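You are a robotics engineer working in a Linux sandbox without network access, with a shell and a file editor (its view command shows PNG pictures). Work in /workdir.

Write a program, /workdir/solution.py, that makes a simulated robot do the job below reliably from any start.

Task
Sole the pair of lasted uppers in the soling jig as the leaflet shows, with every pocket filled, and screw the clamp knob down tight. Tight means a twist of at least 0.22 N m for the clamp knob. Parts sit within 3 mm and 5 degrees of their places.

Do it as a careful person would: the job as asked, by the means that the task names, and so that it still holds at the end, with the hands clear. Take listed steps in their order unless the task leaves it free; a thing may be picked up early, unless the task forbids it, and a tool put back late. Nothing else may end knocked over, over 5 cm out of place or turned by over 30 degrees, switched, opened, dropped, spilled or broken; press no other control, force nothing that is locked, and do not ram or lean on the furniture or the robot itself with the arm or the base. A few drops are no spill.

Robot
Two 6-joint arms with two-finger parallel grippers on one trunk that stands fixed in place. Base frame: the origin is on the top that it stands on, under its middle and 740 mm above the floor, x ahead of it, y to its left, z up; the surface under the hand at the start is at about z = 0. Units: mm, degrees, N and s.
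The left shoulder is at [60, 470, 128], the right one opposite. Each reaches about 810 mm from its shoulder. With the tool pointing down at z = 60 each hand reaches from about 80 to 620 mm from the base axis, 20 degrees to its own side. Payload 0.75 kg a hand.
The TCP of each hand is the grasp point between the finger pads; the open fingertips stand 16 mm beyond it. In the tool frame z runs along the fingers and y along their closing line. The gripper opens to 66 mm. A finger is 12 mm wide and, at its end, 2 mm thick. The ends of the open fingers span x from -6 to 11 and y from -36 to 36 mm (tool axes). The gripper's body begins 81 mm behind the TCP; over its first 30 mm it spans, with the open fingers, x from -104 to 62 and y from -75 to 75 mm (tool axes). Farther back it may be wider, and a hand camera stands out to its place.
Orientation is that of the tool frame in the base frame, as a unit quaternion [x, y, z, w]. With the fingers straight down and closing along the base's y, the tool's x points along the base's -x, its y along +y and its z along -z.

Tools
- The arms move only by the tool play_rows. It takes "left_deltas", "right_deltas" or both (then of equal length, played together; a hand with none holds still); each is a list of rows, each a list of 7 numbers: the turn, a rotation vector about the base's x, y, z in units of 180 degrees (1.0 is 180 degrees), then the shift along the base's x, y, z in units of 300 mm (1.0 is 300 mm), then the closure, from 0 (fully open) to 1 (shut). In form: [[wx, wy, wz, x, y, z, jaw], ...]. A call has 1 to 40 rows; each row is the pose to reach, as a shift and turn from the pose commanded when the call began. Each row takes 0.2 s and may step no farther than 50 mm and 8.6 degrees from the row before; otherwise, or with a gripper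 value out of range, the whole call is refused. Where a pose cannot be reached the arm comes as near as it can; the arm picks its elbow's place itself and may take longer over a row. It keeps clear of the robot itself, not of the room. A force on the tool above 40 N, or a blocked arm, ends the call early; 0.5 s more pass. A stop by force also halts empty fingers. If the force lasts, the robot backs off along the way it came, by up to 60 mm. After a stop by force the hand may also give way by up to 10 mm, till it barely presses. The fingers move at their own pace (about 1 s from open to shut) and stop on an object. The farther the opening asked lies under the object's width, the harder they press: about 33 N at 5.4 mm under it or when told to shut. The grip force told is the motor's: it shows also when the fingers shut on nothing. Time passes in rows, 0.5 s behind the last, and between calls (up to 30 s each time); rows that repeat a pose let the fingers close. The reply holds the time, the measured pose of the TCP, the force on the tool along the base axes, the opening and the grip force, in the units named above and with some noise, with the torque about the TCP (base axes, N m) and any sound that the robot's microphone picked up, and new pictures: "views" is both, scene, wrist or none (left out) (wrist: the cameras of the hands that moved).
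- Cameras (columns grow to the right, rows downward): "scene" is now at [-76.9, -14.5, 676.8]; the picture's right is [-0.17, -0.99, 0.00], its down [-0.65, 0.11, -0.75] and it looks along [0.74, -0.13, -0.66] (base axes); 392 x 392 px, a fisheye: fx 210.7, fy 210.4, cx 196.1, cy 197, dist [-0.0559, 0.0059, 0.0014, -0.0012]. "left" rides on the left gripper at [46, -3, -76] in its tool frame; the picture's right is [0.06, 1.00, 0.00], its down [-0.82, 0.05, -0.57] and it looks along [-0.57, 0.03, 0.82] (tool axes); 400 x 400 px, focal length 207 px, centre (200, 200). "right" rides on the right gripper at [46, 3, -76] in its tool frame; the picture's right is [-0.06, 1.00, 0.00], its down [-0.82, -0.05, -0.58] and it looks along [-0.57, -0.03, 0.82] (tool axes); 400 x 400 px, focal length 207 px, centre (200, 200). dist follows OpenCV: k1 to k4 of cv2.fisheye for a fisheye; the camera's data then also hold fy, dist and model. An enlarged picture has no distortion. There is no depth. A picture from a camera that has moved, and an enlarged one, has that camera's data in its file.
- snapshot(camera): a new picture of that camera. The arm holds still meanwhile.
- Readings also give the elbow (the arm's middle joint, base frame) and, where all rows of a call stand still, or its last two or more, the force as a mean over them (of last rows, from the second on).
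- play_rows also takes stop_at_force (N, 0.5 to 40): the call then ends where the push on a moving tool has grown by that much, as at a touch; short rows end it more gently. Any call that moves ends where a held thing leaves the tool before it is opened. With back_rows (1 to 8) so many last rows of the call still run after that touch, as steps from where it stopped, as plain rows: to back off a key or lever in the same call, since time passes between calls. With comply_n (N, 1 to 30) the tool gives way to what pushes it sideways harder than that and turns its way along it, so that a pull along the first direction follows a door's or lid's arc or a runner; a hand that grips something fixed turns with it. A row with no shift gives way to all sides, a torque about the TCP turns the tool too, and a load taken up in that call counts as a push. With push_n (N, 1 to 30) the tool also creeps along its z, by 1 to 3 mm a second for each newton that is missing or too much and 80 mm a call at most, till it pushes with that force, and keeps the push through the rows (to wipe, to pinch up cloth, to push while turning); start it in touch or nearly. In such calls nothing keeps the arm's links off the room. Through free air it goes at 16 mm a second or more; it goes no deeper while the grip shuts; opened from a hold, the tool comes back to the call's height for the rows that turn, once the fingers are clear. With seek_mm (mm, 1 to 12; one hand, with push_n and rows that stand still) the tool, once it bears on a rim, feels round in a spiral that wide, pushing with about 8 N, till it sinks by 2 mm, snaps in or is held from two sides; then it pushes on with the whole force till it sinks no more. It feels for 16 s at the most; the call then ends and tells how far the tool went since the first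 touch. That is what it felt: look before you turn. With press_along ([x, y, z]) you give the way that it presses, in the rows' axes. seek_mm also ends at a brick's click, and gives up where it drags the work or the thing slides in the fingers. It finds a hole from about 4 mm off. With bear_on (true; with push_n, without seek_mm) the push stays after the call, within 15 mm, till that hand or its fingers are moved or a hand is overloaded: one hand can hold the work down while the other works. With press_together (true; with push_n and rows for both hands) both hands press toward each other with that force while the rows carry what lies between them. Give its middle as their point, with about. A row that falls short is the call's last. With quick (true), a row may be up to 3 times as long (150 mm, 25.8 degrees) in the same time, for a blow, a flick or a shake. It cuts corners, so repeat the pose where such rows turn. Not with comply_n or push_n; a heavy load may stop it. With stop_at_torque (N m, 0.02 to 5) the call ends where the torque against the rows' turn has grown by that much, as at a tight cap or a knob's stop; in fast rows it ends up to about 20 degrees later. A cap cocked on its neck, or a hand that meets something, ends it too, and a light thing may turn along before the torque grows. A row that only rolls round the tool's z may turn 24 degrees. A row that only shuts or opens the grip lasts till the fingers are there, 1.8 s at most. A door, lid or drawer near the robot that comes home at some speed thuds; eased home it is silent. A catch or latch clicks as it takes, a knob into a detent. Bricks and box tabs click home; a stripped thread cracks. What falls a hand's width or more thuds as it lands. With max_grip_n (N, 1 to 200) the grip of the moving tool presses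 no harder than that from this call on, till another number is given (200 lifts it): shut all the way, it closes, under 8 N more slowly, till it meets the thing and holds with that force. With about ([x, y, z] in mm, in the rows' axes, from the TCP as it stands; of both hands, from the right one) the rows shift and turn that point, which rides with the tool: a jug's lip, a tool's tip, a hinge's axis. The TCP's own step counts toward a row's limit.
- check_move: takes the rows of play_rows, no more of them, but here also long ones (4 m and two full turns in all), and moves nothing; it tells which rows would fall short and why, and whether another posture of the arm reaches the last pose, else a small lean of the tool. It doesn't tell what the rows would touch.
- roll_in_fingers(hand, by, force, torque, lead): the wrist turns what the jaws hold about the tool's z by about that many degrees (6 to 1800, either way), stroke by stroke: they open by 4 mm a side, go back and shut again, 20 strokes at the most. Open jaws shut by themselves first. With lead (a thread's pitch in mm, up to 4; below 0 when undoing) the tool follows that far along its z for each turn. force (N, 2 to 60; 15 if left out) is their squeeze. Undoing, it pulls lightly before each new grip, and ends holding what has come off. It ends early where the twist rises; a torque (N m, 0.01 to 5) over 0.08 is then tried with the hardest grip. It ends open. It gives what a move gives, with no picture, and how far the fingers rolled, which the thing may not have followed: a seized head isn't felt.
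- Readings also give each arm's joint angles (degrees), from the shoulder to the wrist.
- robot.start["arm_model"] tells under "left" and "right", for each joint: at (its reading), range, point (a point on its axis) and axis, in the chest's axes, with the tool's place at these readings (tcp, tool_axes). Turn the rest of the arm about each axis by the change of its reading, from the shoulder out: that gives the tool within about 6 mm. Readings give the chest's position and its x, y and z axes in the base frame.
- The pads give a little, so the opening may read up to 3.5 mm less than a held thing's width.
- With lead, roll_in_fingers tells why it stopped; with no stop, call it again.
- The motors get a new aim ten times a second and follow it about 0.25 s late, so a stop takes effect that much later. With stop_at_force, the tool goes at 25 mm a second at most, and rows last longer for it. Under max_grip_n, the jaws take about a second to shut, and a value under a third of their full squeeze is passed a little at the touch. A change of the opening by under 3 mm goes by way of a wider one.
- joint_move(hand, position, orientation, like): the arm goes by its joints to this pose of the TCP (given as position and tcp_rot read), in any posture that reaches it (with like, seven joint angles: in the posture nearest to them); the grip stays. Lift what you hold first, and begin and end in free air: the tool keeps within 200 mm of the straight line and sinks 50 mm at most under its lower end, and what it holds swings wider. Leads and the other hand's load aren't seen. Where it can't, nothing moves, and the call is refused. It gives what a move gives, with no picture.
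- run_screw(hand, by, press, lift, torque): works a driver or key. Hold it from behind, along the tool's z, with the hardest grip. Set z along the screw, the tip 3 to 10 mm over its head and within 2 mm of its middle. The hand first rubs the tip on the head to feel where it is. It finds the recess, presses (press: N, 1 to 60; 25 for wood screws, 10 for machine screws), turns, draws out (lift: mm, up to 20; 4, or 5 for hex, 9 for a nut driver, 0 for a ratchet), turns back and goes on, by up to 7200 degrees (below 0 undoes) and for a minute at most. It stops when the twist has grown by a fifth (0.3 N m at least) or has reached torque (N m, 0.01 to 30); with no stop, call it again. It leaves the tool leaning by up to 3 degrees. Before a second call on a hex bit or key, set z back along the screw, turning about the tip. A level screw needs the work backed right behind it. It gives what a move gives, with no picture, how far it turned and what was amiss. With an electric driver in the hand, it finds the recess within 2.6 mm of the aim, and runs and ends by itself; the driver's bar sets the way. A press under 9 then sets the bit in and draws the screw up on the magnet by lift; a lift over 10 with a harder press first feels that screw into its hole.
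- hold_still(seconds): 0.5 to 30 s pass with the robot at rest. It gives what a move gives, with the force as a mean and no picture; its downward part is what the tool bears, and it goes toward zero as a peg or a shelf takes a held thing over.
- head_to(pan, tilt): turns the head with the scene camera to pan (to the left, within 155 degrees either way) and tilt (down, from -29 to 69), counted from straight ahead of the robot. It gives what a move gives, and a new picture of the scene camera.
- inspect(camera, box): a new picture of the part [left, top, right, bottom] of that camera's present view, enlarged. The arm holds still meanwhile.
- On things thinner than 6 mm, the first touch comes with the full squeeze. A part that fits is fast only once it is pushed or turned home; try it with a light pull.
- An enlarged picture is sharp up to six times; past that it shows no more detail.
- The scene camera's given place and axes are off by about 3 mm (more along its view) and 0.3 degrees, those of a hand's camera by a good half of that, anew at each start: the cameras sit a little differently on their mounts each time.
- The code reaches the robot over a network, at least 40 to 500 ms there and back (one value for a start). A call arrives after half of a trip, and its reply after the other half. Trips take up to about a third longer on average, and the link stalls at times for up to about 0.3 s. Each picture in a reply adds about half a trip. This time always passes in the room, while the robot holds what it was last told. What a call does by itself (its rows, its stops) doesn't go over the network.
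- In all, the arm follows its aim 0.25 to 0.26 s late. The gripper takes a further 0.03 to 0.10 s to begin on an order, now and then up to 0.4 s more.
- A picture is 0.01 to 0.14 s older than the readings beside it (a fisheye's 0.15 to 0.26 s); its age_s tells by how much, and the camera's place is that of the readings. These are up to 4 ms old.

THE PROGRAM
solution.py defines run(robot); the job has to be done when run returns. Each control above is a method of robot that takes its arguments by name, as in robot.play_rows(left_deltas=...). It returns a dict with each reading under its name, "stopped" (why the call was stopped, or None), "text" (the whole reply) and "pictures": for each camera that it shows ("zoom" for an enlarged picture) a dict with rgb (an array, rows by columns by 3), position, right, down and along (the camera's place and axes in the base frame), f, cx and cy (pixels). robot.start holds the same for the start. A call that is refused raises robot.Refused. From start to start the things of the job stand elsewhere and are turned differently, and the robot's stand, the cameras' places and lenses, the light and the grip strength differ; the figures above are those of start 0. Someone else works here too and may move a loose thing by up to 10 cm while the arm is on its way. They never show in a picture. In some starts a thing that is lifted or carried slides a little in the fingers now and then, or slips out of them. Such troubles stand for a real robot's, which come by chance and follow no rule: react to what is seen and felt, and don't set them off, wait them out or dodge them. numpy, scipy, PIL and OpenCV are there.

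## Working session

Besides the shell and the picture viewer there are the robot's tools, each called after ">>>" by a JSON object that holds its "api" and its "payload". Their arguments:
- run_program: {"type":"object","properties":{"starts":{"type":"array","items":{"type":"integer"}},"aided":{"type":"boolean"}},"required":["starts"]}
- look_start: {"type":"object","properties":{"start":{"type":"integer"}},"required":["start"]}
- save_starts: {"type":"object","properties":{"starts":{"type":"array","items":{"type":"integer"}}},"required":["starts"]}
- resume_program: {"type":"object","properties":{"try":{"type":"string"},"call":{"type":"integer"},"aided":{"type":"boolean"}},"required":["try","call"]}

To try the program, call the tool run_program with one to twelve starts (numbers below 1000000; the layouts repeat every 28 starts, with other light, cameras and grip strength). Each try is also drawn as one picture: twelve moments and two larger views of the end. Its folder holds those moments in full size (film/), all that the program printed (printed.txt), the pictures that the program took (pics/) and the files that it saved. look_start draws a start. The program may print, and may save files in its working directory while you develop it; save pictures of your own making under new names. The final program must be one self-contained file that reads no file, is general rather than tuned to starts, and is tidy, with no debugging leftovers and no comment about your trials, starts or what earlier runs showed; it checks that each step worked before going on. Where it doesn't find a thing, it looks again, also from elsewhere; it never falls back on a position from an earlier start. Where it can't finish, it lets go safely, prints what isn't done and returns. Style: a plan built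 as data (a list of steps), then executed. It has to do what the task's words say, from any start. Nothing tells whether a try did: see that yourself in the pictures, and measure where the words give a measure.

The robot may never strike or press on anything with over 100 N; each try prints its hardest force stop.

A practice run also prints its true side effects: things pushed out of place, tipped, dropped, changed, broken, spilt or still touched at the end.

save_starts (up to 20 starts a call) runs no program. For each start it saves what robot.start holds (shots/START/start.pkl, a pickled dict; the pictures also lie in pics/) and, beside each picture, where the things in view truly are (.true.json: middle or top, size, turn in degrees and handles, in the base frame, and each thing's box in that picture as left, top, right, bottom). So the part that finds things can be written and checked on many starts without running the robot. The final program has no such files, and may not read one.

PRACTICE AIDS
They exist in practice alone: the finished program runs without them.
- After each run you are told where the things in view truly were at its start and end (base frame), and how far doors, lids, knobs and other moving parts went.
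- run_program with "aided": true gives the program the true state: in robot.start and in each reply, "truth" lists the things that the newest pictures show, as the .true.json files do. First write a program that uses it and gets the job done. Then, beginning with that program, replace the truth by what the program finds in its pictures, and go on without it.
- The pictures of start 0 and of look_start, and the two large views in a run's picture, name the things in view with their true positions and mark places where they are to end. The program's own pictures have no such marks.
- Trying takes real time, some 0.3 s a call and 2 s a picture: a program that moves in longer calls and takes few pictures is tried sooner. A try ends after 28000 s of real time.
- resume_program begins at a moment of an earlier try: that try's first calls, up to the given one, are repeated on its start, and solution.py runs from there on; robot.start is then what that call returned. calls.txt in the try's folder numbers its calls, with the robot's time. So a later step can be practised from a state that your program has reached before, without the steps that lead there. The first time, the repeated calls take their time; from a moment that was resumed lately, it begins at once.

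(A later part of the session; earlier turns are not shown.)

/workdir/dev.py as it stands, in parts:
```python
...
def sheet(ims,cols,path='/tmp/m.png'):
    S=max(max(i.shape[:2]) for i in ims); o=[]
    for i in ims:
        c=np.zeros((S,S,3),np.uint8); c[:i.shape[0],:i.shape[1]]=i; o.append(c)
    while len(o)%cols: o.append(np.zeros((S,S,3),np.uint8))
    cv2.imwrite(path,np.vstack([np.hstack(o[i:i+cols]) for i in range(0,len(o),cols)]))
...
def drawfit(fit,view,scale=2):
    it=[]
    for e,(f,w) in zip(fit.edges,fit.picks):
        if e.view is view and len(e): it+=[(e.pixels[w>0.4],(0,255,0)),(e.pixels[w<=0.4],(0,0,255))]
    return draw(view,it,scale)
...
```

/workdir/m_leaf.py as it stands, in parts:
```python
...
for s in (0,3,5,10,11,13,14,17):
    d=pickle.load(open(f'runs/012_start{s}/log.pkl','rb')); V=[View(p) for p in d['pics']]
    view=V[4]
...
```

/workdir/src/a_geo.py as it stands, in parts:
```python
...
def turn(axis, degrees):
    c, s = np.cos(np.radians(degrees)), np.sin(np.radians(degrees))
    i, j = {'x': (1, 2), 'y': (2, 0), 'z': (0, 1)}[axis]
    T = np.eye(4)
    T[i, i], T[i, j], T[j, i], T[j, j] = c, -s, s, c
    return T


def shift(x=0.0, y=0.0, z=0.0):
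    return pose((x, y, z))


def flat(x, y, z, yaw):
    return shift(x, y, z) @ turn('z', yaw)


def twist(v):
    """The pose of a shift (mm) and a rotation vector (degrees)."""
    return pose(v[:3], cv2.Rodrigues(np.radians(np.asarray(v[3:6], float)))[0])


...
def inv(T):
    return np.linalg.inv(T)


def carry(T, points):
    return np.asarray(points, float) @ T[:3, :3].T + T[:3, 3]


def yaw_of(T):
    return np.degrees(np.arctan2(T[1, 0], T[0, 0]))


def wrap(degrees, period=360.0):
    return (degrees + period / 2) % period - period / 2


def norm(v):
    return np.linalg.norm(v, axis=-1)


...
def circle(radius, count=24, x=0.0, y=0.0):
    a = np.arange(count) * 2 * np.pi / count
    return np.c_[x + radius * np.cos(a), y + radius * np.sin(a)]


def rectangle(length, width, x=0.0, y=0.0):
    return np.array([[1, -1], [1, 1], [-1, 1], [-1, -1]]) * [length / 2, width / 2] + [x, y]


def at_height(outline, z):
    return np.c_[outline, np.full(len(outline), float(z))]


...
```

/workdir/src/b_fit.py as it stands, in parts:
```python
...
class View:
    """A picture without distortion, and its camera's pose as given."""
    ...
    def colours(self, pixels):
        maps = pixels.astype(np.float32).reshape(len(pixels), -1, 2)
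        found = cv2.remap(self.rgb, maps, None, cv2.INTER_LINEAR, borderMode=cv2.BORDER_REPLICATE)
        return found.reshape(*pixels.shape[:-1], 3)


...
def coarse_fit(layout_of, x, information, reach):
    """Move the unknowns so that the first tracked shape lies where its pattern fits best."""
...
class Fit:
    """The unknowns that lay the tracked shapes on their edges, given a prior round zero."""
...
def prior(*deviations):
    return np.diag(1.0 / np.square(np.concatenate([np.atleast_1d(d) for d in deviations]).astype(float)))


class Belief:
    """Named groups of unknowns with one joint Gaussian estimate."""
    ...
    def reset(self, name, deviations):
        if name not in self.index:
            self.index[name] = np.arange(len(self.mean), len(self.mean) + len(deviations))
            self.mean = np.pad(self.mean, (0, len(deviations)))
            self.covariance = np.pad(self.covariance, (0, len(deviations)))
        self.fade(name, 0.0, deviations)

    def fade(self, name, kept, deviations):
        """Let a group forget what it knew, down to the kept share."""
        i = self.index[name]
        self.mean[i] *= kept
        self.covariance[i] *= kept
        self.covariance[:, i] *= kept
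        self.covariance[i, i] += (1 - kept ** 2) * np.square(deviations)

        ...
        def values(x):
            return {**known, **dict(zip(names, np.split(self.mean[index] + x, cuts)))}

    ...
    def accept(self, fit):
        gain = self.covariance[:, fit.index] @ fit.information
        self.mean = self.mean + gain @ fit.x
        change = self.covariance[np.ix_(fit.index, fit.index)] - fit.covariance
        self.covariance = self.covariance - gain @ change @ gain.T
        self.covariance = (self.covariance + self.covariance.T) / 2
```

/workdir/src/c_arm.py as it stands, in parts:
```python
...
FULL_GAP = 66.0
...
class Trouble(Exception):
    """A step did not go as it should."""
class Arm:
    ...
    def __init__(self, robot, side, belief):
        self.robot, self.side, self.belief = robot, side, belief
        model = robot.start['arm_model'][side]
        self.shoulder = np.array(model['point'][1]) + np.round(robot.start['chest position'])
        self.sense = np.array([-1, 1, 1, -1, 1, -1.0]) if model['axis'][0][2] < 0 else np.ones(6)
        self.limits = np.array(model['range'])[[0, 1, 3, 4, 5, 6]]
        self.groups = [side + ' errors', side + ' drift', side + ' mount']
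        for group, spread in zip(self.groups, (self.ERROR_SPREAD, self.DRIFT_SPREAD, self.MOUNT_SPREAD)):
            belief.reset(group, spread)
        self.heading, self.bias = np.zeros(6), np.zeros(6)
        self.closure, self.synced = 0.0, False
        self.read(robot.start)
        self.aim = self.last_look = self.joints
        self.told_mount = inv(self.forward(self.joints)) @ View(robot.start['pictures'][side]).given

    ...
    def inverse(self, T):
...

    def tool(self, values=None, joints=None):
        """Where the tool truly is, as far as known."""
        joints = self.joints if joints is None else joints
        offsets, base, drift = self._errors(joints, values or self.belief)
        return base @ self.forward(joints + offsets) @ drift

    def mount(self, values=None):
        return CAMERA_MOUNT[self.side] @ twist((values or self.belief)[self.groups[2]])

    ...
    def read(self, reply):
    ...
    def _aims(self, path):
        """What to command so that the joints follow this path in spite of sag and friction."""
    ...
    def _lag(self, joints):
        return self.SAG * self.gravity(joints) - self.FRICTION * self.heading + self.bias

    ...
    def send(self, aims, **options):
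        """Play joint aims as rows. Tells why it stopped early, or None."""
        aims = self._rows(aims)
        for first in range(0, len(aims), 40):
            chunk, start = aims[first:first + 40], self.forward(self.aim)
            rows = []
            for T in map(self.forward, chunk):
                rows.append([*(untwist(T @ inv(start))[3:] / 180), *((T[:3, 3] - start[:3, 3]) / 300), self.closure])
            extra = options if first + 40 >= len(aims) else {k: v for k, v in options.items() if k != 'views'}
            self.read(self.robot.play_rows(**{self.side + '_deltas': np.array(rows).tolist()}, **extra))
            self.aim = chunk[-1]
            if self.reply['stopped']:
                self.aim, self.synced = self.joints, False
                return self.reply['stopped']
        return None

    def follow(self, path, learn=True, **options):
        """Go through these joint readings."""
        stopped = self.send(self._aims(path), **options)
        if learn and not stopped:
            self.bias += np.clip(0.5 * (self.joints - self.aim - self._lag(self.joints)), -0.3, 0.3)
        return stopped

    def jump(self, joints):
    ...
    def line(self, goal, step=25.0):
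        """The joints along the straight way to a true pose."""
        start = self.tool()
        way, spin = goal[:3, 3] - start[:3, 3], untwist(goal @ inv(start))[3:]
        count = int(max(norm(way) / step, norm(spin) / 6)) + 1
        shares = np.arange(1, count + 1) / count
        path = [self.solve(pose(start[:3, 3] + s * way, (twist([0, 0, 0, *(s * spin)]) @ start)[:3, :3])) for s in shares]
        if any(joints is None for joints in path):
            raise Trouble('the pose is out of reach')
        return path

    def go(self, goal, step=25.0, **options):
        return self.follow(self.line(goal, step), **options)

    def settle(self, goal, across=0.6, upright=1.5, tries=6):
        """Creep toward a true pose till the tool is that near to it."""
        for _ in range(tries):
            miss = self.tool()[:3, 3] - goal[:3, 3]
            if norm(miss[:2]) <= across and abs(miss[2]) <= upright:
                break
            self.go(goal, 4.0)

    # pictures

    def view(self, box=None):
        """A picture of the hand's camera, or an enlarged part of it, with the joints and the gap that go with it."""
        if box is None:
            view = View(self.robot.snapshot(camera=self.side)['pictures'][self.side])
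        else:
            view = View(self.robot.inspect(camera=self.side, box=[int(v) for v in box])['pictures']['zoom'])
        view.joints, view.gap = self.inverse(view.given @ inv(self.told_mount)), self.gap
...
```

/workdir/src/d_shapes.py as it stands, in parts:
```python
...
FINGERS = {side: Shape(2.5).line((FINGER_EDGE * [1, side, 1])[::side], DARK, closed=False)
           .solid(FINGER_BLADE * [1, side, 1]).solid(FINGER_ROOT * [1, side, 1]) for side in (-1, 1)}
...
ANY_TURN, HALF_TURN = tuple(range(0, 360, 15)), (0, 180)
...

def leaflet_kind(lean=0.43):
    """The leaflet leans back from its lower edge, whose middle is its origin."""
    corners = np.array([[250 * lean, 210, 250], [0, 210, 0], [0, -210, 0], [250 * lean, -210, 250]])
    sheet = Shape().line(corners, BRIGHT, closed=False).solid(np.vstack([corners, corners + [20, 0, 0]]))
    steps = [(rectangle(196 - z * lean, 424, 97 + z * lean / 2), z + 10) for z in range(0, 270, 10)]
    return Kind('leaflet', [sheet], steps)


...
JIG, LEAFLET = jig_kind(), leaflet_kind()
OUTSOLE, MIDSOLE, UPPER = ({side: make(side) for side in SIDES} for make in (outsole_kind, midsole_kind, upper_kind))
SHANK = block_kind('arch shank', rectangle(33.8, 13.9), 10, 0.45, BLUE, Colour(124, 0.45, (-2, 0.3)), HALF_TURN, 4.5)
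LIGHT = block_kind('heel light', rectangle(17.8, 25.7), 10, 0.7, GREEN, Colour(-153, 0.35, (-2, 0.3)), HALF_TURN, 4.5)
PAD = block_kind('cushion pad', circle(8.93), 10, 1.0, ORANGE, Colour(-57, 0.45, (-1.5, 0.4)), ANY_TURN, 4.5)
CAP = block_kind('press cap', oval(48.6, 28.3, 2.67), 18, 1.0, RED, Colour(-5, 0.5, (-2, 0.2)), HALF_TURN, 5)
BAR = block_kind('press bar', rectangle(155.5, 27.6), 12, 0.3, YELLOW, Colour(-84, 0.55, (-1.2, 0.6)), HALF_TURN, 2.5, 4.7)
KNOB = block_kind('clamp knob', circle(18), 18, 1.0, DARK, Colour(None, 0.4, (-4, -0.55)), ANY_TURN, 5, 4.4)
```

View /tmp/m.png

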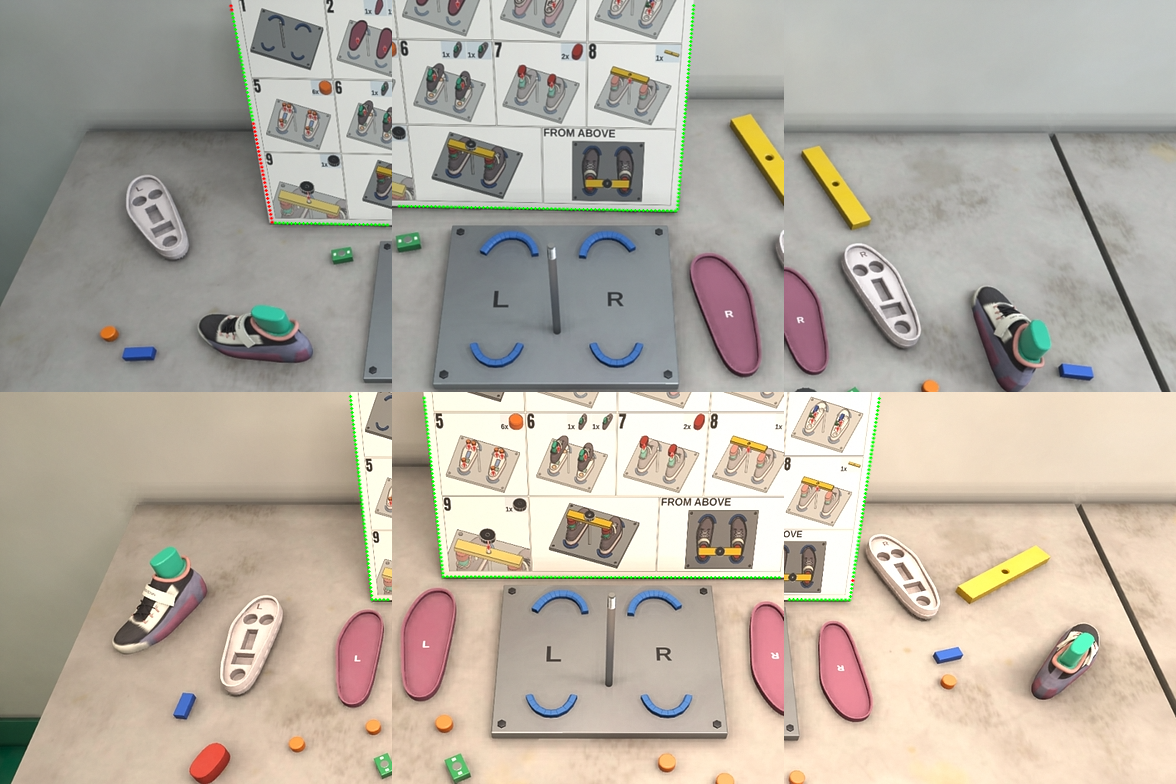

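```bash
cd /workdir && python - <<'E'
s=open('src/d_shapes.py').read()
s=s.replace("lean=0.43","lean=0.53").replace("[[250 * lean, 210, 250], [0, 210, 0], [0, -210, 0], [250 * lean, -210, 250]]","[[262 * lean, 210, 264], [0, 210, 2], [0, -210, 2], [262 * lean, -210, 264]]")
s=s.replace("for z in range(0, 270, 10)]","for z in range(0, 260, 10)]")
open('src/d_shapes.py','w').write(s)
s=open('src/c_arm.py').read()
old=s[s.index("    # pictures"):]
new='''    def set_gap(self, gap):
        self.closure = float(np.clip(1 - gap / FULL_GAP, 0, 1))
        self.send([self.aim])

    # pictures

    def view(self, box=None):
        """A picture of the hand's camera, or an enlarged part of it."""
        if box is None:
            view = View(self.robot.snapshot(camera=self.side)['pictures'][self.side])
        else:
            view = View(self.robot.inspect(camera=self.side, box=[int(v) for v in box])['pictures']['zoom'])
        joints = self.inverse(view.given @ inv(self.told_mount))
        if joints is not None and np.abs(wrap(joints - self.joints)).max() < 1:
            self.joints = self.joints + wrap(joints - self.joints)
        self.belief.fade(self.groups[1], np.exp(-norm(self.joints - self.last_look) / 40), self.DRIFT_SPREAD)
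        self.last_look = self.joints
        return view

    def camera(self, values=None):
        return self.pose(values) @ self.mount(values)
'''
s=s.replace(old,new)
s=s.replace("def tool(self, values=None, joints=None):","def pose(self, values=None, joints=None):").replace("self.tool()","self.pose()")
s=s.replace('''        """Play joint aims as rows. Tells why it stopped early, or None."""''','''        """Play joint aims as rows."""''')
s=s.replace('''            extra = options if first + 40 >= len(aims) else {k: v for k, v in options.items() if k != 'views'}
            self.read(self.robot.play_rows(**{self.side + '_deltas': np.array(rows).tolist()}, **extra))''','''            self.read(self.robot.play_rows(**{self.side + '_deltas': np.array(rows).tolist()}, **options))''')
s=s.replace('''                return self.reply['stopped']
        return None
''','''                raise Trouble('the move was stopped: ' + str(self.reply['stopped']))
''')
s=s.replace('''        stopped = self.send(self._aims(path), **options)
        if learn and not stopped:
            self.bias += np.clip(0.5 * (self.joints - self.aim - self._lag(self.joints)), -0.3, 0.3)
        return stopped
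''','''        self.send(self._aims(path), **options)
        if learn:
            self.bias += np.clip(0.5 * (self.joints - self.aim - self._lag(self.joints)), -0.3, 0.3)
''')
s=s.replace("if any(joints is None for joints in path):","if min(map(self.slack, path)) < -4:")
s=s.replace("        return self.follow(self.line(goal, step), **options)","        self.follow(self.line(goal, step), **options)")
open('src/c_arm.py','w').write(s)
E
cat > src/e_scene.py <<'E'


# ---------------------------------------------------------------- where things are

class Thing:
    """Something in the scene. It rides on its parent (an arm or another thing), or lies on the table."""

    def __init__(self, belief, name, kind):
        self.belief, self.name, self.kind = belief, name, kind
        self.parent, self.known, self.done = None, False, False

    def put(self, T, spread, parent=None, pivot=np.eye(4)):
        """Take it to be at T in its parent's frame, give or take the spread about the pivot."""
        self.parent, self.known, self.before, self.after = parent, True, T @ pivot, inv(pivot)
        self.belief.reset(self.name, spread)

    def local(self, values=None):
        return self.before @ twist((values or self.belief)[self.name]) @ self.after

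    def pose(self, values=None):
        return self.local(values) if self.parent is None else self.parent.pose(values) @ self.local(values)

    def lineage(self):
        return [self] + (self.parent.lineage() if isinstance(self.parent, Thing) else [])

    def loosen(self, spread):
        self.belief.loosen(self.name, spread)


def lying(across, yaw):
    """The spread of something that lies flat."""
    return [across, across, 0.1, 0.05, 0.05, yaw]


def free(along, about):
    return [along] * 3 + [about] * 3


class Ground:
    """The height of everything on the table, and the same widened by several margins."""

    CORNER, SIZE = np.array([-200, -850]), np.array([1100, 1700])
    MARGINS = (0, 1, 2, 3, 4, 6, 8, 11, 15)

    def __init__(self, blocks):
        level = np.zeros(self.SIZE, np.uint8)
        for outline, height in sorted(blocks, key=lambda block: block[1]):
            corners = np.round((outline - self.CORNER)[:, ::-1] * 8).astype(np.int32)
            cv2.fillPoly(level, [corners], int(np.clip(height, 0, 255)), shift=3)
        levels = [level]
        for step in np.diff(self.MARGINS):
            shape = cv2.MORPH_RECT if len(levels) == 2 else cv2.MORPH_ELLIPSE
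            levels.append(cv2.dilate(levels[-1], cv2.getStructuringElement(shape, (2 * step + 1,) * 2)))
        self.levels = np.dstack(levels)

    def room(self, points):
        """The widest margin that all these points keep; -1 if one of them strikes something."""
        i, j = np.clip(np.round(points[:, :2] - self.CORNER).astype(int), 0, self.SIZE - 1).T
        clear = np.all(self.levels[i, j] <= np.minimum(points[:, 2:], 254), 0).sum()
        return self.MARGINS[clear - 1] if clear else -1


class Overhead:
    """Pictures from one place, laid on the table's plane, in tints relative to the table's own."""

    STEP, CORNER, SIZE = 2.0, np.array([20, -680]), (400, 680)

    def __init__(self, views, cameras, screens):
        self.eye = cameras[0][:3, 3]
        points = at_height(self.CORNER + self.STEP * np.indices(self.SIZE).reshape(2, -1).T, 0)
        rgb, inside = np.zeros((*self.SIZE, 3), np.float32), np.zeros(self.SIZE)
        for view, camera in zip(views, cameras):
            pixels = view.pixels(carry(inv(camera), points)).reshape(*self.SIZE, 2)
            depth = np.minimum(pixels, view.size - 1 - pixels).min(2)
            better = depth > inside
            rgb[better], inside[better] = view.colours(pixels)[better], depth[better]
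        valid = (inside > 0).astype(np.uint8)
        for points in screens:
            cv2.fillConvexPoly(valid, cv2.convexHull(self.cells(points)[:, ::-1].astype(np.int32)), 0)
        table = np.median(rgb[valid > 0], 0)
        tint = np.log((np.where(valid[..., None], rgb, table) + 8) / (table + 8))
        red, blue = tint[..., 0] - tint[..., 1], tint[..., 2] - tint[..., 1]
        self.hue, self.saturation = np.degrees(np.arctan2(blue, red)), np.hypot(red, blue)
        level = tint.mean(2)
        around = cv2.medianBlur(np.clip(128 + 100 * level, 0, 255).astype(np.uint8), 61) / 100 - 1.28
        self.brightness = level - np.clip(around, -0.3, 0.3)

    def cells(self, points):
        """Where points in the room show in the grid."""
        below = self.eye[:2] + (points[:, :2] - self.eye[:2]) * self.eye[2] / np.maximum(self.eye[2] - points[:, 2:], 20)
        return (below - self.CORNER) / self.STEP

    def places(self, kind, count):
        """The likeliest (x, y, yaw) for the patch of a kind's colour."""
        colour, (outline, height) = kind.colour, kind.patch
        mask = (self.brightness > colour.brightness[0]) & (self.brightness < colour.brightness[1])
        if colour.hue is None:
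            mask &= self.saturation < colour.saturation
        else:
            mask &= (self.saturation > colour.saturation) & (np.abs(wrap(self.hue - colour.hue)) < 22)
        nearer = 1 - height / self.eye[2]
        outline = (outline - (outline.min(0) + outline.max(0)) / 2) / nearer / self.STEP
        half = int(norm(outline).max()) + 9
        yaws = [0] if kind.turns == ANY_TURN else range(0, 180, 12)
        answers = []
        for yaw in yaws:
            inner = np.zeros((2 * half + 1,) * 2, np.float32)
            cv2.fillPoly(inner, [np.round(outline @ turn('z', -yaw)[:2, :2] + half)[:, ::-1].astype(np.int32)], 1)
            ring = cv2.dilate(inner, np.ones((15, 15))) - cv2.dilate(inner, np.ones((7, 7)))
            answers.append(cv2.filter2D(mask.astype(np.float32), -1, inner / inner.sum() - ring / ring.sum()))
        best, which = np.max(answers, 0), np.argmax(answers, 0)
        found = []
        while len(found) < count and best.max() > 0.12:
            i, j = np.unravel_index(best.argmax(), best.shape)
            xy = self.eye[:2] + (self.CORNER + self.STEP * np.array([i, j]) - self.eye[:2]) * nearer
            found.append((*xy, yaws[which[i, j]]))
            cv2.circle(best, (int(j), int(i)), int(0.8 * (half - 9)) + 5, 0, -1)
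        return found


def fisheye_pixels(picture, points):
    lens = np.array([[picture['f'], 0, picture['cx']], [0, picture['fy'], picture['cy']], [0, 0, 1.0]])
    seen = carry(inv(View(picture).given), points)[None]
    return cv2.fisheye.projectPoints(seen, np.zeros(3), np.zeros(3), lens, np.array(picture['dist'], float))[0][0]


def in_sight(view, camera, thing):
    seen = carry(inv(camera) @ thing.pose(), thing.kind.shapes[0].points)
    pixels = view.pixels(seen)
    return np.any((seen[:, 2] > 20) & np.all((pixels > -30) & (pixels < view.size + 30), 1))


def merit(fit):
    return np.dot(fit.scores, fit.counts) / max(sum(fit.counts), 1)


class Scene:
    """The jig, the leaflet and the parts, as the cameras find them."""

    WALL = 320.0

    def __init__(self, robot, belief, kinds):
        self.robot, self.belief = robot, belief
        self.jig, self.leaflet = Thing(belief, 'jig', JIG), Thing(belief, 'leaflet', LEAFLET)
        self.parts = [Thing(belief, f'{kind.name} {number}', kind) for number, kind in enumerate(kinds)]
        belief.reset('head', [3, 3, 4, 0.3, 0.3, 0.3])

    def things(self):
        return [thing for thing in [self.jig, self.leaflet] + self.parts if thing.known]

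    def loose(self, kind=None):
        return [part for part in self.parts if not part.done and kind in (None, part.kind)]

    def ground(self, without=None):
        blocks = [(circle(52), 20), (circle(36), 255), (rectangle(400, 1700, self.jig.pose()[0, 3] + self.WALL + 200), 255)]
        for y in (-470, 470):
            blocks += [(circle(116, 16, 60, y), 22), (circle(80, 16, 60, y), 170)]
        for thing in self.things():
            if thing is not without:
                T = thing.pose()
                blocks += [(carry(T, at_height(outline, 0))[:, :2], T[2, 3] + height + 0.3) for outline, height in thing.kind.blocks]
        return Ground(blocks)

    # from the head

    def tiles(self):
        """Enlarged pictures of the whole table."""
        picture = self.robot.head_to(pan=0, tilt=60)['pictures']['scene']
        views = []
        for x in (170, 520):
            for y in (-370, 0, 370):
                corners = fisheye_pixels(picture, at_height(rectangle(370, 390, x, y), 0))
                middle, half = (corners.min(0) + corners.max(0)) / 2, np.ptp(corners, axis=0).max() / 2
                box = [int(v) for v in (*(middle - half), *(middle + half))]
                views.append(View(self.robot.inspect(camera='scene', box=box)['pictures']['zoom']))
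        return views

    @staticmethod
    def head_camera(view, values):
        return view.given @ twist(values['head'])

    def match(self, kind, views, camera_of, start, spread, search=0, reaches=(6, 3, 2)):
        """Lay a kind on the edges near a flat pose: the pose found, and the fit."""
        backs = [inv(camera_of(view, self.belief)) for view in views]

        def layout_of(x):
            T = start @ flat(x[0], x[1], 0, x[2])
            return [(view, shape, back @ T, True) for view, back in zip(views, backs) for shape in kind.shapes]

        x, information = np.zeros(3), prior(spread)
        if search:
            x, _ = coarse_fit(layout_of, x, information + prior(1e3, 1e3, 0.1), search)
        fit = Fit(layout_of, x, information, reaches)
        return start @ flat(fit.x[0], fit.x[1], 0, fit.x[2]), fit

    def settle_in(self, thing, T, views, camera_of, groups):
        """Enter a thing that was found at T into the belief."""
        thing.put(T, lying(20, 10))
        self.belief.accept(self.belief.fit(groups + [thing.name], lambda values: [
            (view, shape, inv(camera_of(view, values)) @ thing.pose(values), True)
            for view in views for shape in thing.kind.shapes], (2,)))
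        thing.loosen(lying(0.6, 0.2 if thing is self.jig else 1.5))

    def find_fixtures(self, views):
        def best(thing, views, starts, spread, search):
            found = [self.match(thing.kind, views, self.head_camera, start, spread, search, (10, 5, 3, 2)) for start in starts]
            T, fit = max(found, key=lambda pair: np.dot(pair[1].scores, pair[1].counts))
            if merit(fit) < 0.45:
                raise Trouble(f'the {thing.name} was not found')
            self.settle_in(thing, T, views, self.head_camera, [])

        best(self.jig, views[4:5], [flat(370, 0, 0, yaw) for yaw in range(-12, 13, 4)], [80, 80, 8], 120)
        behind = [self.jig.pose() @ shift(x, y) for x in (130, 142, 160) for y in range(-120, 121, 15)]
        best(self.leaflet, views[3:], behind, [30, 60, 4], 0)

    def find_parts(self, views, camera_of, groups, wanted):
        """Look for these parts on the table; those that are not seen become unknown."""
        cameras = [camera_of(view, self.belief) for view in views]
        for part in wanted:
            part.known = False
        screens = [carry(thing.pose(), np.vstack([shape.points for shape in thing.kind.shapes]))
                   for thing in self.things() if thing is not self.jig]
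        overhead, sightings = Overhead(views, cameras, screens), []
        for kind in {part.kind.name: part.kind for part in wanted}.values():
            for x, y, yaw in overhead.places(kind, sum(part.kind is kind for part in wanted) + 3):
                sightings.append((*self.sighting(kind, x, y, yaw, views, cameras, camera_of), kind))
        for score, T, view, kind in sorted(sightings, key=lambda sighting: -sighting[0]):
            middle = carry(T, [*kind.patch[0].mean(0), 0])
            taken = [carry(part.pose(), [*part.kind.patch[0].mean(0), 0]) for part in self.parts if part.known]
            missing = [part for part in wanted if part.kind is kind and not part.known]
            if score > 0.45 and missing and all(norm(middle - other) > 12 for other in taken):
                self.settle_in(missing[0], T, [view], camera_of, groups)

    def sighting(self, kind, x, y, yaw, views, cameras, camera_of):
        """How well a kind fits round a patch of its colour, its pose there, and the view that shows it."""
        centred = [np.abs(view.pixels(carry(inv(camera), [[x, y, kind.patch[1]]]))[0] - view.size / 2).max()
                   for view, camera in zip(views, cameras)]
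        view = views[np.argmin(centred)]
        outline = kind.patch[0]
        back = shift(*-(outline.min(0) + outline.max(0)) / 2)
        extra = range(0, 360, 20) if kind.height > 50 else HALF_TURN if len(kind.turns) == 1 else (0,)
        found = [self.match(kind, [view], camera_of, flat(x, y, 0, yaw + e) @ back, [8, 8, 12], 10) for e in extra]
        T, fit = max(found, key=lambda pair: merit(pair[1]))
        return merit(fit), T, view

    # from a hand

    def look(self, arm, view, focus, search=0, guesses=({},), reaches=(8, 4, 2), near=130):
        """Fit the things in focus, their neighbours and the fingers to a picture of the hand's camera.

        The fit has a score and a count of edge samples for each thing.
        """
        camera = arm.camera()
        others = [thing for thing in self.things() if thing not in focus and in_sight(view, camera, thing)]
        centre = arm.pose()[:2, 3]
        tracked = focus + [thing for thing in others if thing is self.jig or
                           thing is not self.leaflet and norm(thing.pose()[:2, 3] - centre) < near]
        covers = [thing for thing in others if thing not in tracked]
        fingers = [(FINGERS[side], shift(y=side * arm.gap / 2)) for side in (-1, 1)]

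        def layout_from(values):
            back, hand = inv(arm.camera(values)), inv(arm.mount(values))
            return ([(view, shape, T, thing in tracked) for thing in tracked + covers
                     for T in [back @ thing.pose(values)] for shape in thing.kind.shapes]
                    + [(view, shape, hand @ T, False) for shape, T in fingers])

        names = list(dict.fromkeys(member.name for thing in tracked for member in thing.lineage()))
        fit = self.belief.fit(arm.groups + names, layout_from, reaches, search, guesses)
        owners = np.array([number for number, thing in enumerate(tracked) for _ in thing.kind.shapes])
        counts, hits = (np.bincount(owners, weights) for weights in (fit.counts, np.multiply(fit.counts, fit.scores)))
        fit.count, fit.score = dict(zip(tracked, counts)), dict(zip(tracked, hits / np.maximum(counts, 1)))
        return fit
E
cat > m_sur.py <<'E'
exec(open('dev.py').read())
KINDS=[*OUTSOLE.values(),*MIDSOLE.values(),*UPPER.values(),SHANK,SHANK,LIGHT,LIGHT,*[PAD]*6,CAP,CAP,BAR,KNOB]
def load(path,verbose=True):
    d=pickle.load(open(path,'rb')); V=[View(p) for p in d['pics']]
    sc=Scene(None,Belief(),KINDS); t0=time.time(); sc.find_fixtures(V); t1=time.time()
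    log=[]; old=sc.sighting
    def sight(kind,*a):
        r=old(kind,*a); log.append((kind.name,r[0],r[1])); return r
    sc.sighting=sight
    sc.find_parts(V,sc.head_camera,['head'],sc.parts); t2=time.time()
    if verbose:
        print(path,'t',round(t1-t0,1),round(t2-t1,1),'missing',[p.name for p in sc.parts if not p.known])
        out=[]
        for p in sc.parts:
            if not p.known: continue
            T=p.pose(); c=[t for t in d['truth'] if t['name']==p.kind.name]
            s=max(l[1] for l in log if l[0]==p.kind.name and norm(l[2][:2,3]-T[:2,3])<4)
            if not c: out.append(f'{p.kind.name[-9:]} ? s{s:.2f}'); continue
            t=min(c,key=lambda t:norm(t['centre'][:2]-T[:2,3])); e=T[:2,3]-t['centre'][:2]
            dy=wrap(yaw_of(T)-t['yaw'],360/len(p.kind.turns)) if len(p.kind.turns)<3 else 0
            out.append(f'{p.kind.name[-9:]} {e[0]:.0f},{e[1]:.0f},{dy:.0f} s{s:.2f}')
        print('  ','; '.join(out))
        rej=[(n,round(s,2),T[:2,3].round()) for n,s,T in log if s>0.35 and not any(p.known and p.kind.name==n and norm(p.pose()[:2,3]-T[:2,3])<10 for p in sc.parts)]
        print('   rejected',rej)
    return sc
if __name__=='__main__':
    for f in sys.argv[1:]: load(f)
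E
python m_sur.py runs/012_start*/log.pkl
```

```text
runs/012_start0/log.pkl t 1.4 10.9 missing []
   t outsole -1,5,1 s0.77; t outsole 1,1,1 s0.69; t midsole -4,4,-1 s0.84; t midsole -3,1,1 s0.90; eft upper -3,5,0 s0.89; ght upper -1,0,1 s0.90; rch shank -2,5,1 s1.00; rch shank -1,0,-0 s0.99; eel light -1,4,1 s0.95; eel light -0,3,1 s0.64; shion pad -2,5,0 s0.85; shion pad -2,4,0 s0.78; shion pad -2,3,0 s0.66; shion pad -2,3,0 s0.65; shion pad -2,2,0 s0.64; shion pad -2,1,0 s0.61; press cap -2,2,0 s0.90; press cap -2,3,-0 s0.88; press bar -1,2,1 s0.69; lamp knob ? s0.82
   rejected [('left outsole', np.float64(0.43), array([ 349., -151.])), ('left midsole', np.float64(0.61), array([ 376., -257.])), ('right midsole', np.float64(0.55), array([501., 468.])), ('lasted left upper', np.float64(0.62), array([ 316., -396.])), ('lasted right upper', np.float64(0.68), array([308., 300.])), ('arch shank', np.float64(0.41), array([442., -35.])), ('arch shank', np.float64(0.42), array([437.,   1.])), ('heel light', np.float64(0.42), array([333., 269.])), ('heel light', np.float64(0.39), array([ 295., -430.])), ('heel light', np.float64(0.44), array([ 326., -439.])), ('cushion pad', np.float64(0.44), array([ 636., -191.])), ('press bar', np.float64(0.4), array([ 634., -199.])), ('clamp knob', np.float64(0.48), array([324., 346.]))]
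runs/012_start10/log.pkl t 1.3 10.2 missing ['heel light 9']Traceback (most recent call last):
  File "/workdir/m_sur.py", line 27, in <module>
    for f in sys.argv[1:]: load(f)
                           ~~~~^^^
  File "/workdir/m_sur.py", line 17, in load
    s=max(l[1] for l in log if l[0]==p.kind.name and norm(l[2][:2,3]-T[:2,3])<4)
ValueError: max() iterable argument is empty
```

```bash
cd /workdir && sed -i 's/<4)$/<14)/; s/round(s,2),T\[:2,3\].round()/round(float(s),2),*T[:2,3].astype(int).tolist()/; s/if s>0.35 and/if s>0.45 and/' m_sur.py && python m_sur.py runs/012_start{3,5,10,11,13,14,17}/log.pkl
```

```text
runs/012_start3/log.pkl t 1.4 10.0 missing ['heel light 9']
   t outsole 8,6,-1 s0.74; t outsole 7,3,-0 s0.55; t midsole 6,4,-0 s0.78; t midsole 4,4,1 s0.90; eft upper 8,8,0 s0.84; ght upper 4,7,-1 s0.87; rch shank 5,5,0 s1.00; rch shank 6,6,-0 s1.00; eel light 9,6,2 s0.56; shion pad 5,4,0 s0.85; shion pad 7,7,0 s0.81; shion pad 6,7,0 s0.71; shion pad 5,5,0 s0.63; shion pad 8,6,0 s0.63; shion pad 4,6,0 s0.61; press cap 4,5,-0 s0.88; press cap 6,6,-1 s0.86; press bar 6,4,-0 s0.89; lamp knob 7,7,0 s0.82
   rejected [('right outsole', 0.57, 429, 167), ('left midsole', 0.65, 508, -364), ('right midsole', 0.5, 562, 304), ('lasted left upper', 0.68, 93, -280), ('lasted right upper', 0.6, 447, 449)]
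runs/012_start5/log.pkl t 1.3 10.4 missing []
   t outsole 2,1,-0 s0.73; t outsole 1,-2,-0 s0.63; t midsole -1,-1,-1 s0.79; t midsole -2,-3,0 s0.85; eft upper -1,-2,-1 s0.86; ght upper -2,-4,-0 s0.82; rch shank 82,-755,-69 s1.00; rch shank 0,-0,-1 s1.00; eel light 0,0,-1 s0.77; eel light -1,-2,0 s0.75; shion pad 1,0,0 s0.91; shion pad -1,-3,0 s0.85; shion pad -1,-2,0 s0.78; shion pad 0,-0,0 s0.74; shion pad 0,-1,0 s0.73; shion pad 0,-2,0 s0.73; press cap 0,0,-0 s0.91; press cap -0,0,0 s0.68; press bar ? s0.95; lamp knob ? s0.79
   rejected [('left outsole', 0.47, 409, -210), ('lasted left upper', 0.65, 417, -506), ('lasted right upper', 0.71, 500, 466), ('heel light', 0.58, 425, -514), ('heel light', 0.54, 452, -538), ('press bar', 0.48, 613, -521)]
runs/012_start10/log.pkl t 1.3 10.4 missing ['heel light 9']
   t outsole -3,4,0 s0.73; t outsole -2,1,1 s0.88; t midsole -6,-1,0 s0.87; t midsole -12,5,-0 s0.82; eft upper -9,2,1 s0.90; ght upper -2,0,0 s0.83; rch shank -6,1,0 s1.00; rch shank -2,4,-0 s0.82; eel light 252,424,-62 s0.47; shion pad -3,1,0 s0.90; shion pad -2,-0,0 s0.89; shion pad -2,0,0 s0.81; shion pad -6,1,0 s0.80; shion pad -1,1,0 s0.70; shion pad -3,0,0 s0.63; press cap -4,1,-1 s0.87; press cap -2,-0,1 s0.82; press bar -1,1,0 s0.91; lamp knob -3,1,0 s0.82
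   rejected [('left outsole', 0.79, 286, -209), ('right outsole', 0.54, 339, 162), ('left midsole', 0.61, 546, -364), ('right midsole', 0.62, 258, 305), ('lasted left upper', 0.66, 271, -491), ('lasted right upper', 0.68, 400, 447), ('press bar', 0.47, 412, -497), ('clamp knob', 0.48, 422, 490)]
runs/012_start11/log.pkl t 1.3 10.3 missing []
   t outsole 0,1,-1 s0.78; t outsole 2,-2,1 s0.64; t midsole -4,0,0 s0.85; t midsole -1,0,1 s0.90; eft upper -2,-0,0 s0.88; ght upper 3,1,0 s0.90; rch shank -3,1,1 s1.00; rch shank -0,-2,0 s0.96; eel light 0,0,-8 s0.57; eel light -205,627,-2 s0.55; shion pad -4,2,0 s0.83; shion pad -4,1,0 s0.75; shion pad -1,-0,0 s0.65; shion pad 1,-0,0 s0.62; shion pad -1,1,0 s0.60; shion pad 1,-0,0 s0.59; press cap 2,-2,0 s0.94; press cap -3,0,-0 s0.75; press bar 3,0,0 s0.96; lamp knob ? s0.84
   rejected [('right outsole', 0.55, 396, 88), ('left midsole', 0.61, 352, -341), ('right midsole', 0.64, 491, 204), ('lasted left upper', 0.66, 459, -518), ('lasted right upper', 0.62, 288, 230), ('press bar', 0.48, 641, -470), ('clamp knob', 0.55, 449, -480)]
runs/012_start13/log.pkl t 1.3 10.7 missing ['heel light 9']
   t outsole 3,-3,-1 s0.72; t outsole 5,-7,0 s0.55; t midsole 2,-7,-0 s0.86; t midsole -1,-5,-0 s0.90; eft upper 0,-5,-1 s0.84; ght upper 1,-6,1 s0.91; rch shank 2,-5,1 s1.00; rch shank 1,-3,-0 s1.00; eel light 2,-6,0 s0.81; shion pad 2,-6,0 s0.74; shion pad 2,-4,0 s0.69; shion pad 0,-5,0 s0.67; shion pad 1,-6,0 s0.65; shion pad 4,-6,0 s0.60; shion pad 1,-4,0 s0.58; press cap 1,-4,1 s0.74; press cap 1,-4,-1 s0.69; press bar ? s0.54; lamp knob ? s0.79
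   rejected [('left midsole', 0.64, 428, -288), ('right midsole', 0.63, 146, 328), ('lasted left upper', 0.66, 483, -458), ('lasted right upper', 0.7, 608, 375), ('arch shank', 0.47, 493, 12), ('clamp knob', 0.45, 514, -418)]
runs/012_start14/log.pkl t 1.2 10.8 missing []
   t outsole -5,-3,-0 s0.81; t outsole -3,-7,1 s0.78; t midsole -8,-2,-0 s0.79; t midsole -5,-5,1 s0.87; eft upper -8,-4,0 s0.85; ght upper -5,-3,-0 s0.90; rch shank -5,-6,0 s1.00; rch shank -6,-3,-1 s1.00; eel light -2,-6,4 s0.69; eel light -306,94,39 s0.59; shion pad -3,-6,0 s0.88; shion pad -7,-2,0 s0.84; shion pad -7,-2,0 s0.83; shion pad -3,-4,0 s0.81; shion pad -4,-3,0 s0.71; shion pad -6,-3,0 s0.67; press cap -7,-2,-1 s0.83; press cap -167,-579,58 s0.74; press bar ? s0.64; lamp knob ? s0.84
   rejected [('left outsole', 0.47, 342, -224), ('right outsole', 0.53, 258, 151), ('left midsole', 0.61, 412, -318), ('right midsole', 0.57, 464, 276), ('lasted left upper', 0.64, 176, -326), ('lasted right upper', 0.58, 195, 323), ('heel light', 0.51, 7, 589)]
runs/012_start17/log.pkl t 1.2 10.3 missing []
   t outsole 0,3,-0 s0.81; t outsole 6,-1,1 s0.80; t midsole -3,-1,1 s0.87; t midsole 1,1,1 s0.92; eft upper -4,3,-0 s0.84; ght upper 3,2,1 s0.82; rch shank -2,2,-0 s1.00; rch shank 2,-0,0 s0.99; eel light -2,2,3 s0.82; eel light 5,-1,1 s0.68; shion pad -2,1,0 s0.85; shion pad -0,1,0 s0.82; shion pad 1,1,0 s0.77; shion pad 1,1,0 s0.69; shion pad 2,1,0 s0.68; shion pad 2,1,0 s0.65; press cap -1,1,1 s0.96; press cap 1,1,0 s0.78; press bar 4,2,0 s0.98; lamp knob 0,2,0 s0.85
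   rejected [('left outsole', 0.61, 308, -431), ('right outsole', 0.5, 387, 228), ('left midsole', 0.64, 336, -220), ('right midsole', 0.62, 319, 319), ('lasted left upper', 0.61, 581, -301), ('lasted right upper', 0.64, 574, 417), ('heel light', 0.59, 623, -325), ('heel light', 0.52, 591, -312), ('press bar', 0.47, 555, -392)]
```

```bash
cd /workdir && cat > m_sur2.py <<'E'
exec(open('m_sur.py').read().split("if __name__")[0])
ims=[]
for s in(3,10,11,13,14):
    d=pickle.load(open(f'runs/012_start{s}/log.pkl','rb')); V=[View(p) for p in d['pics']]
    sc=Scene(None,Belief(),KINDS); sc.find_fixtures(V); C=[sc.head_camera(v,sc.belief) for v in V]
    ov=Overhead(V,C,[carry(sc.leaflet.pose(),LEAFLET.shapes[0].points)])
    for x,y,yaw in ov.places(LIGHT,4):
        m,T,v=sc.sighting(LIGHT,x,y,yaw,V,C,sc.head_camera)
        T,fit=sc.match(LIGHT,[v],sc.head_camera,T,[8,8,12])
        im=drawfit(fit,v,5); u=((v.pixels(carry(inv(v.given)@T,[[0,0,5]]))[0])*5).astype(int); im=np.pad(im,((130,130),(130,130),(0,0)))[u[1]:u[1]+260,u[0]:u[0]+260].copy()
        cv2.putText(im,f'{s} {m:.2f} {x:.0f} {y:.0f} {yaw} {yaw_of(T):.0f}',(3,14),0,.45,(0,255,255)); ims.append(im)
sheet(ims,5)
E
python m_sur2.py
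```

```text
(no output)
```

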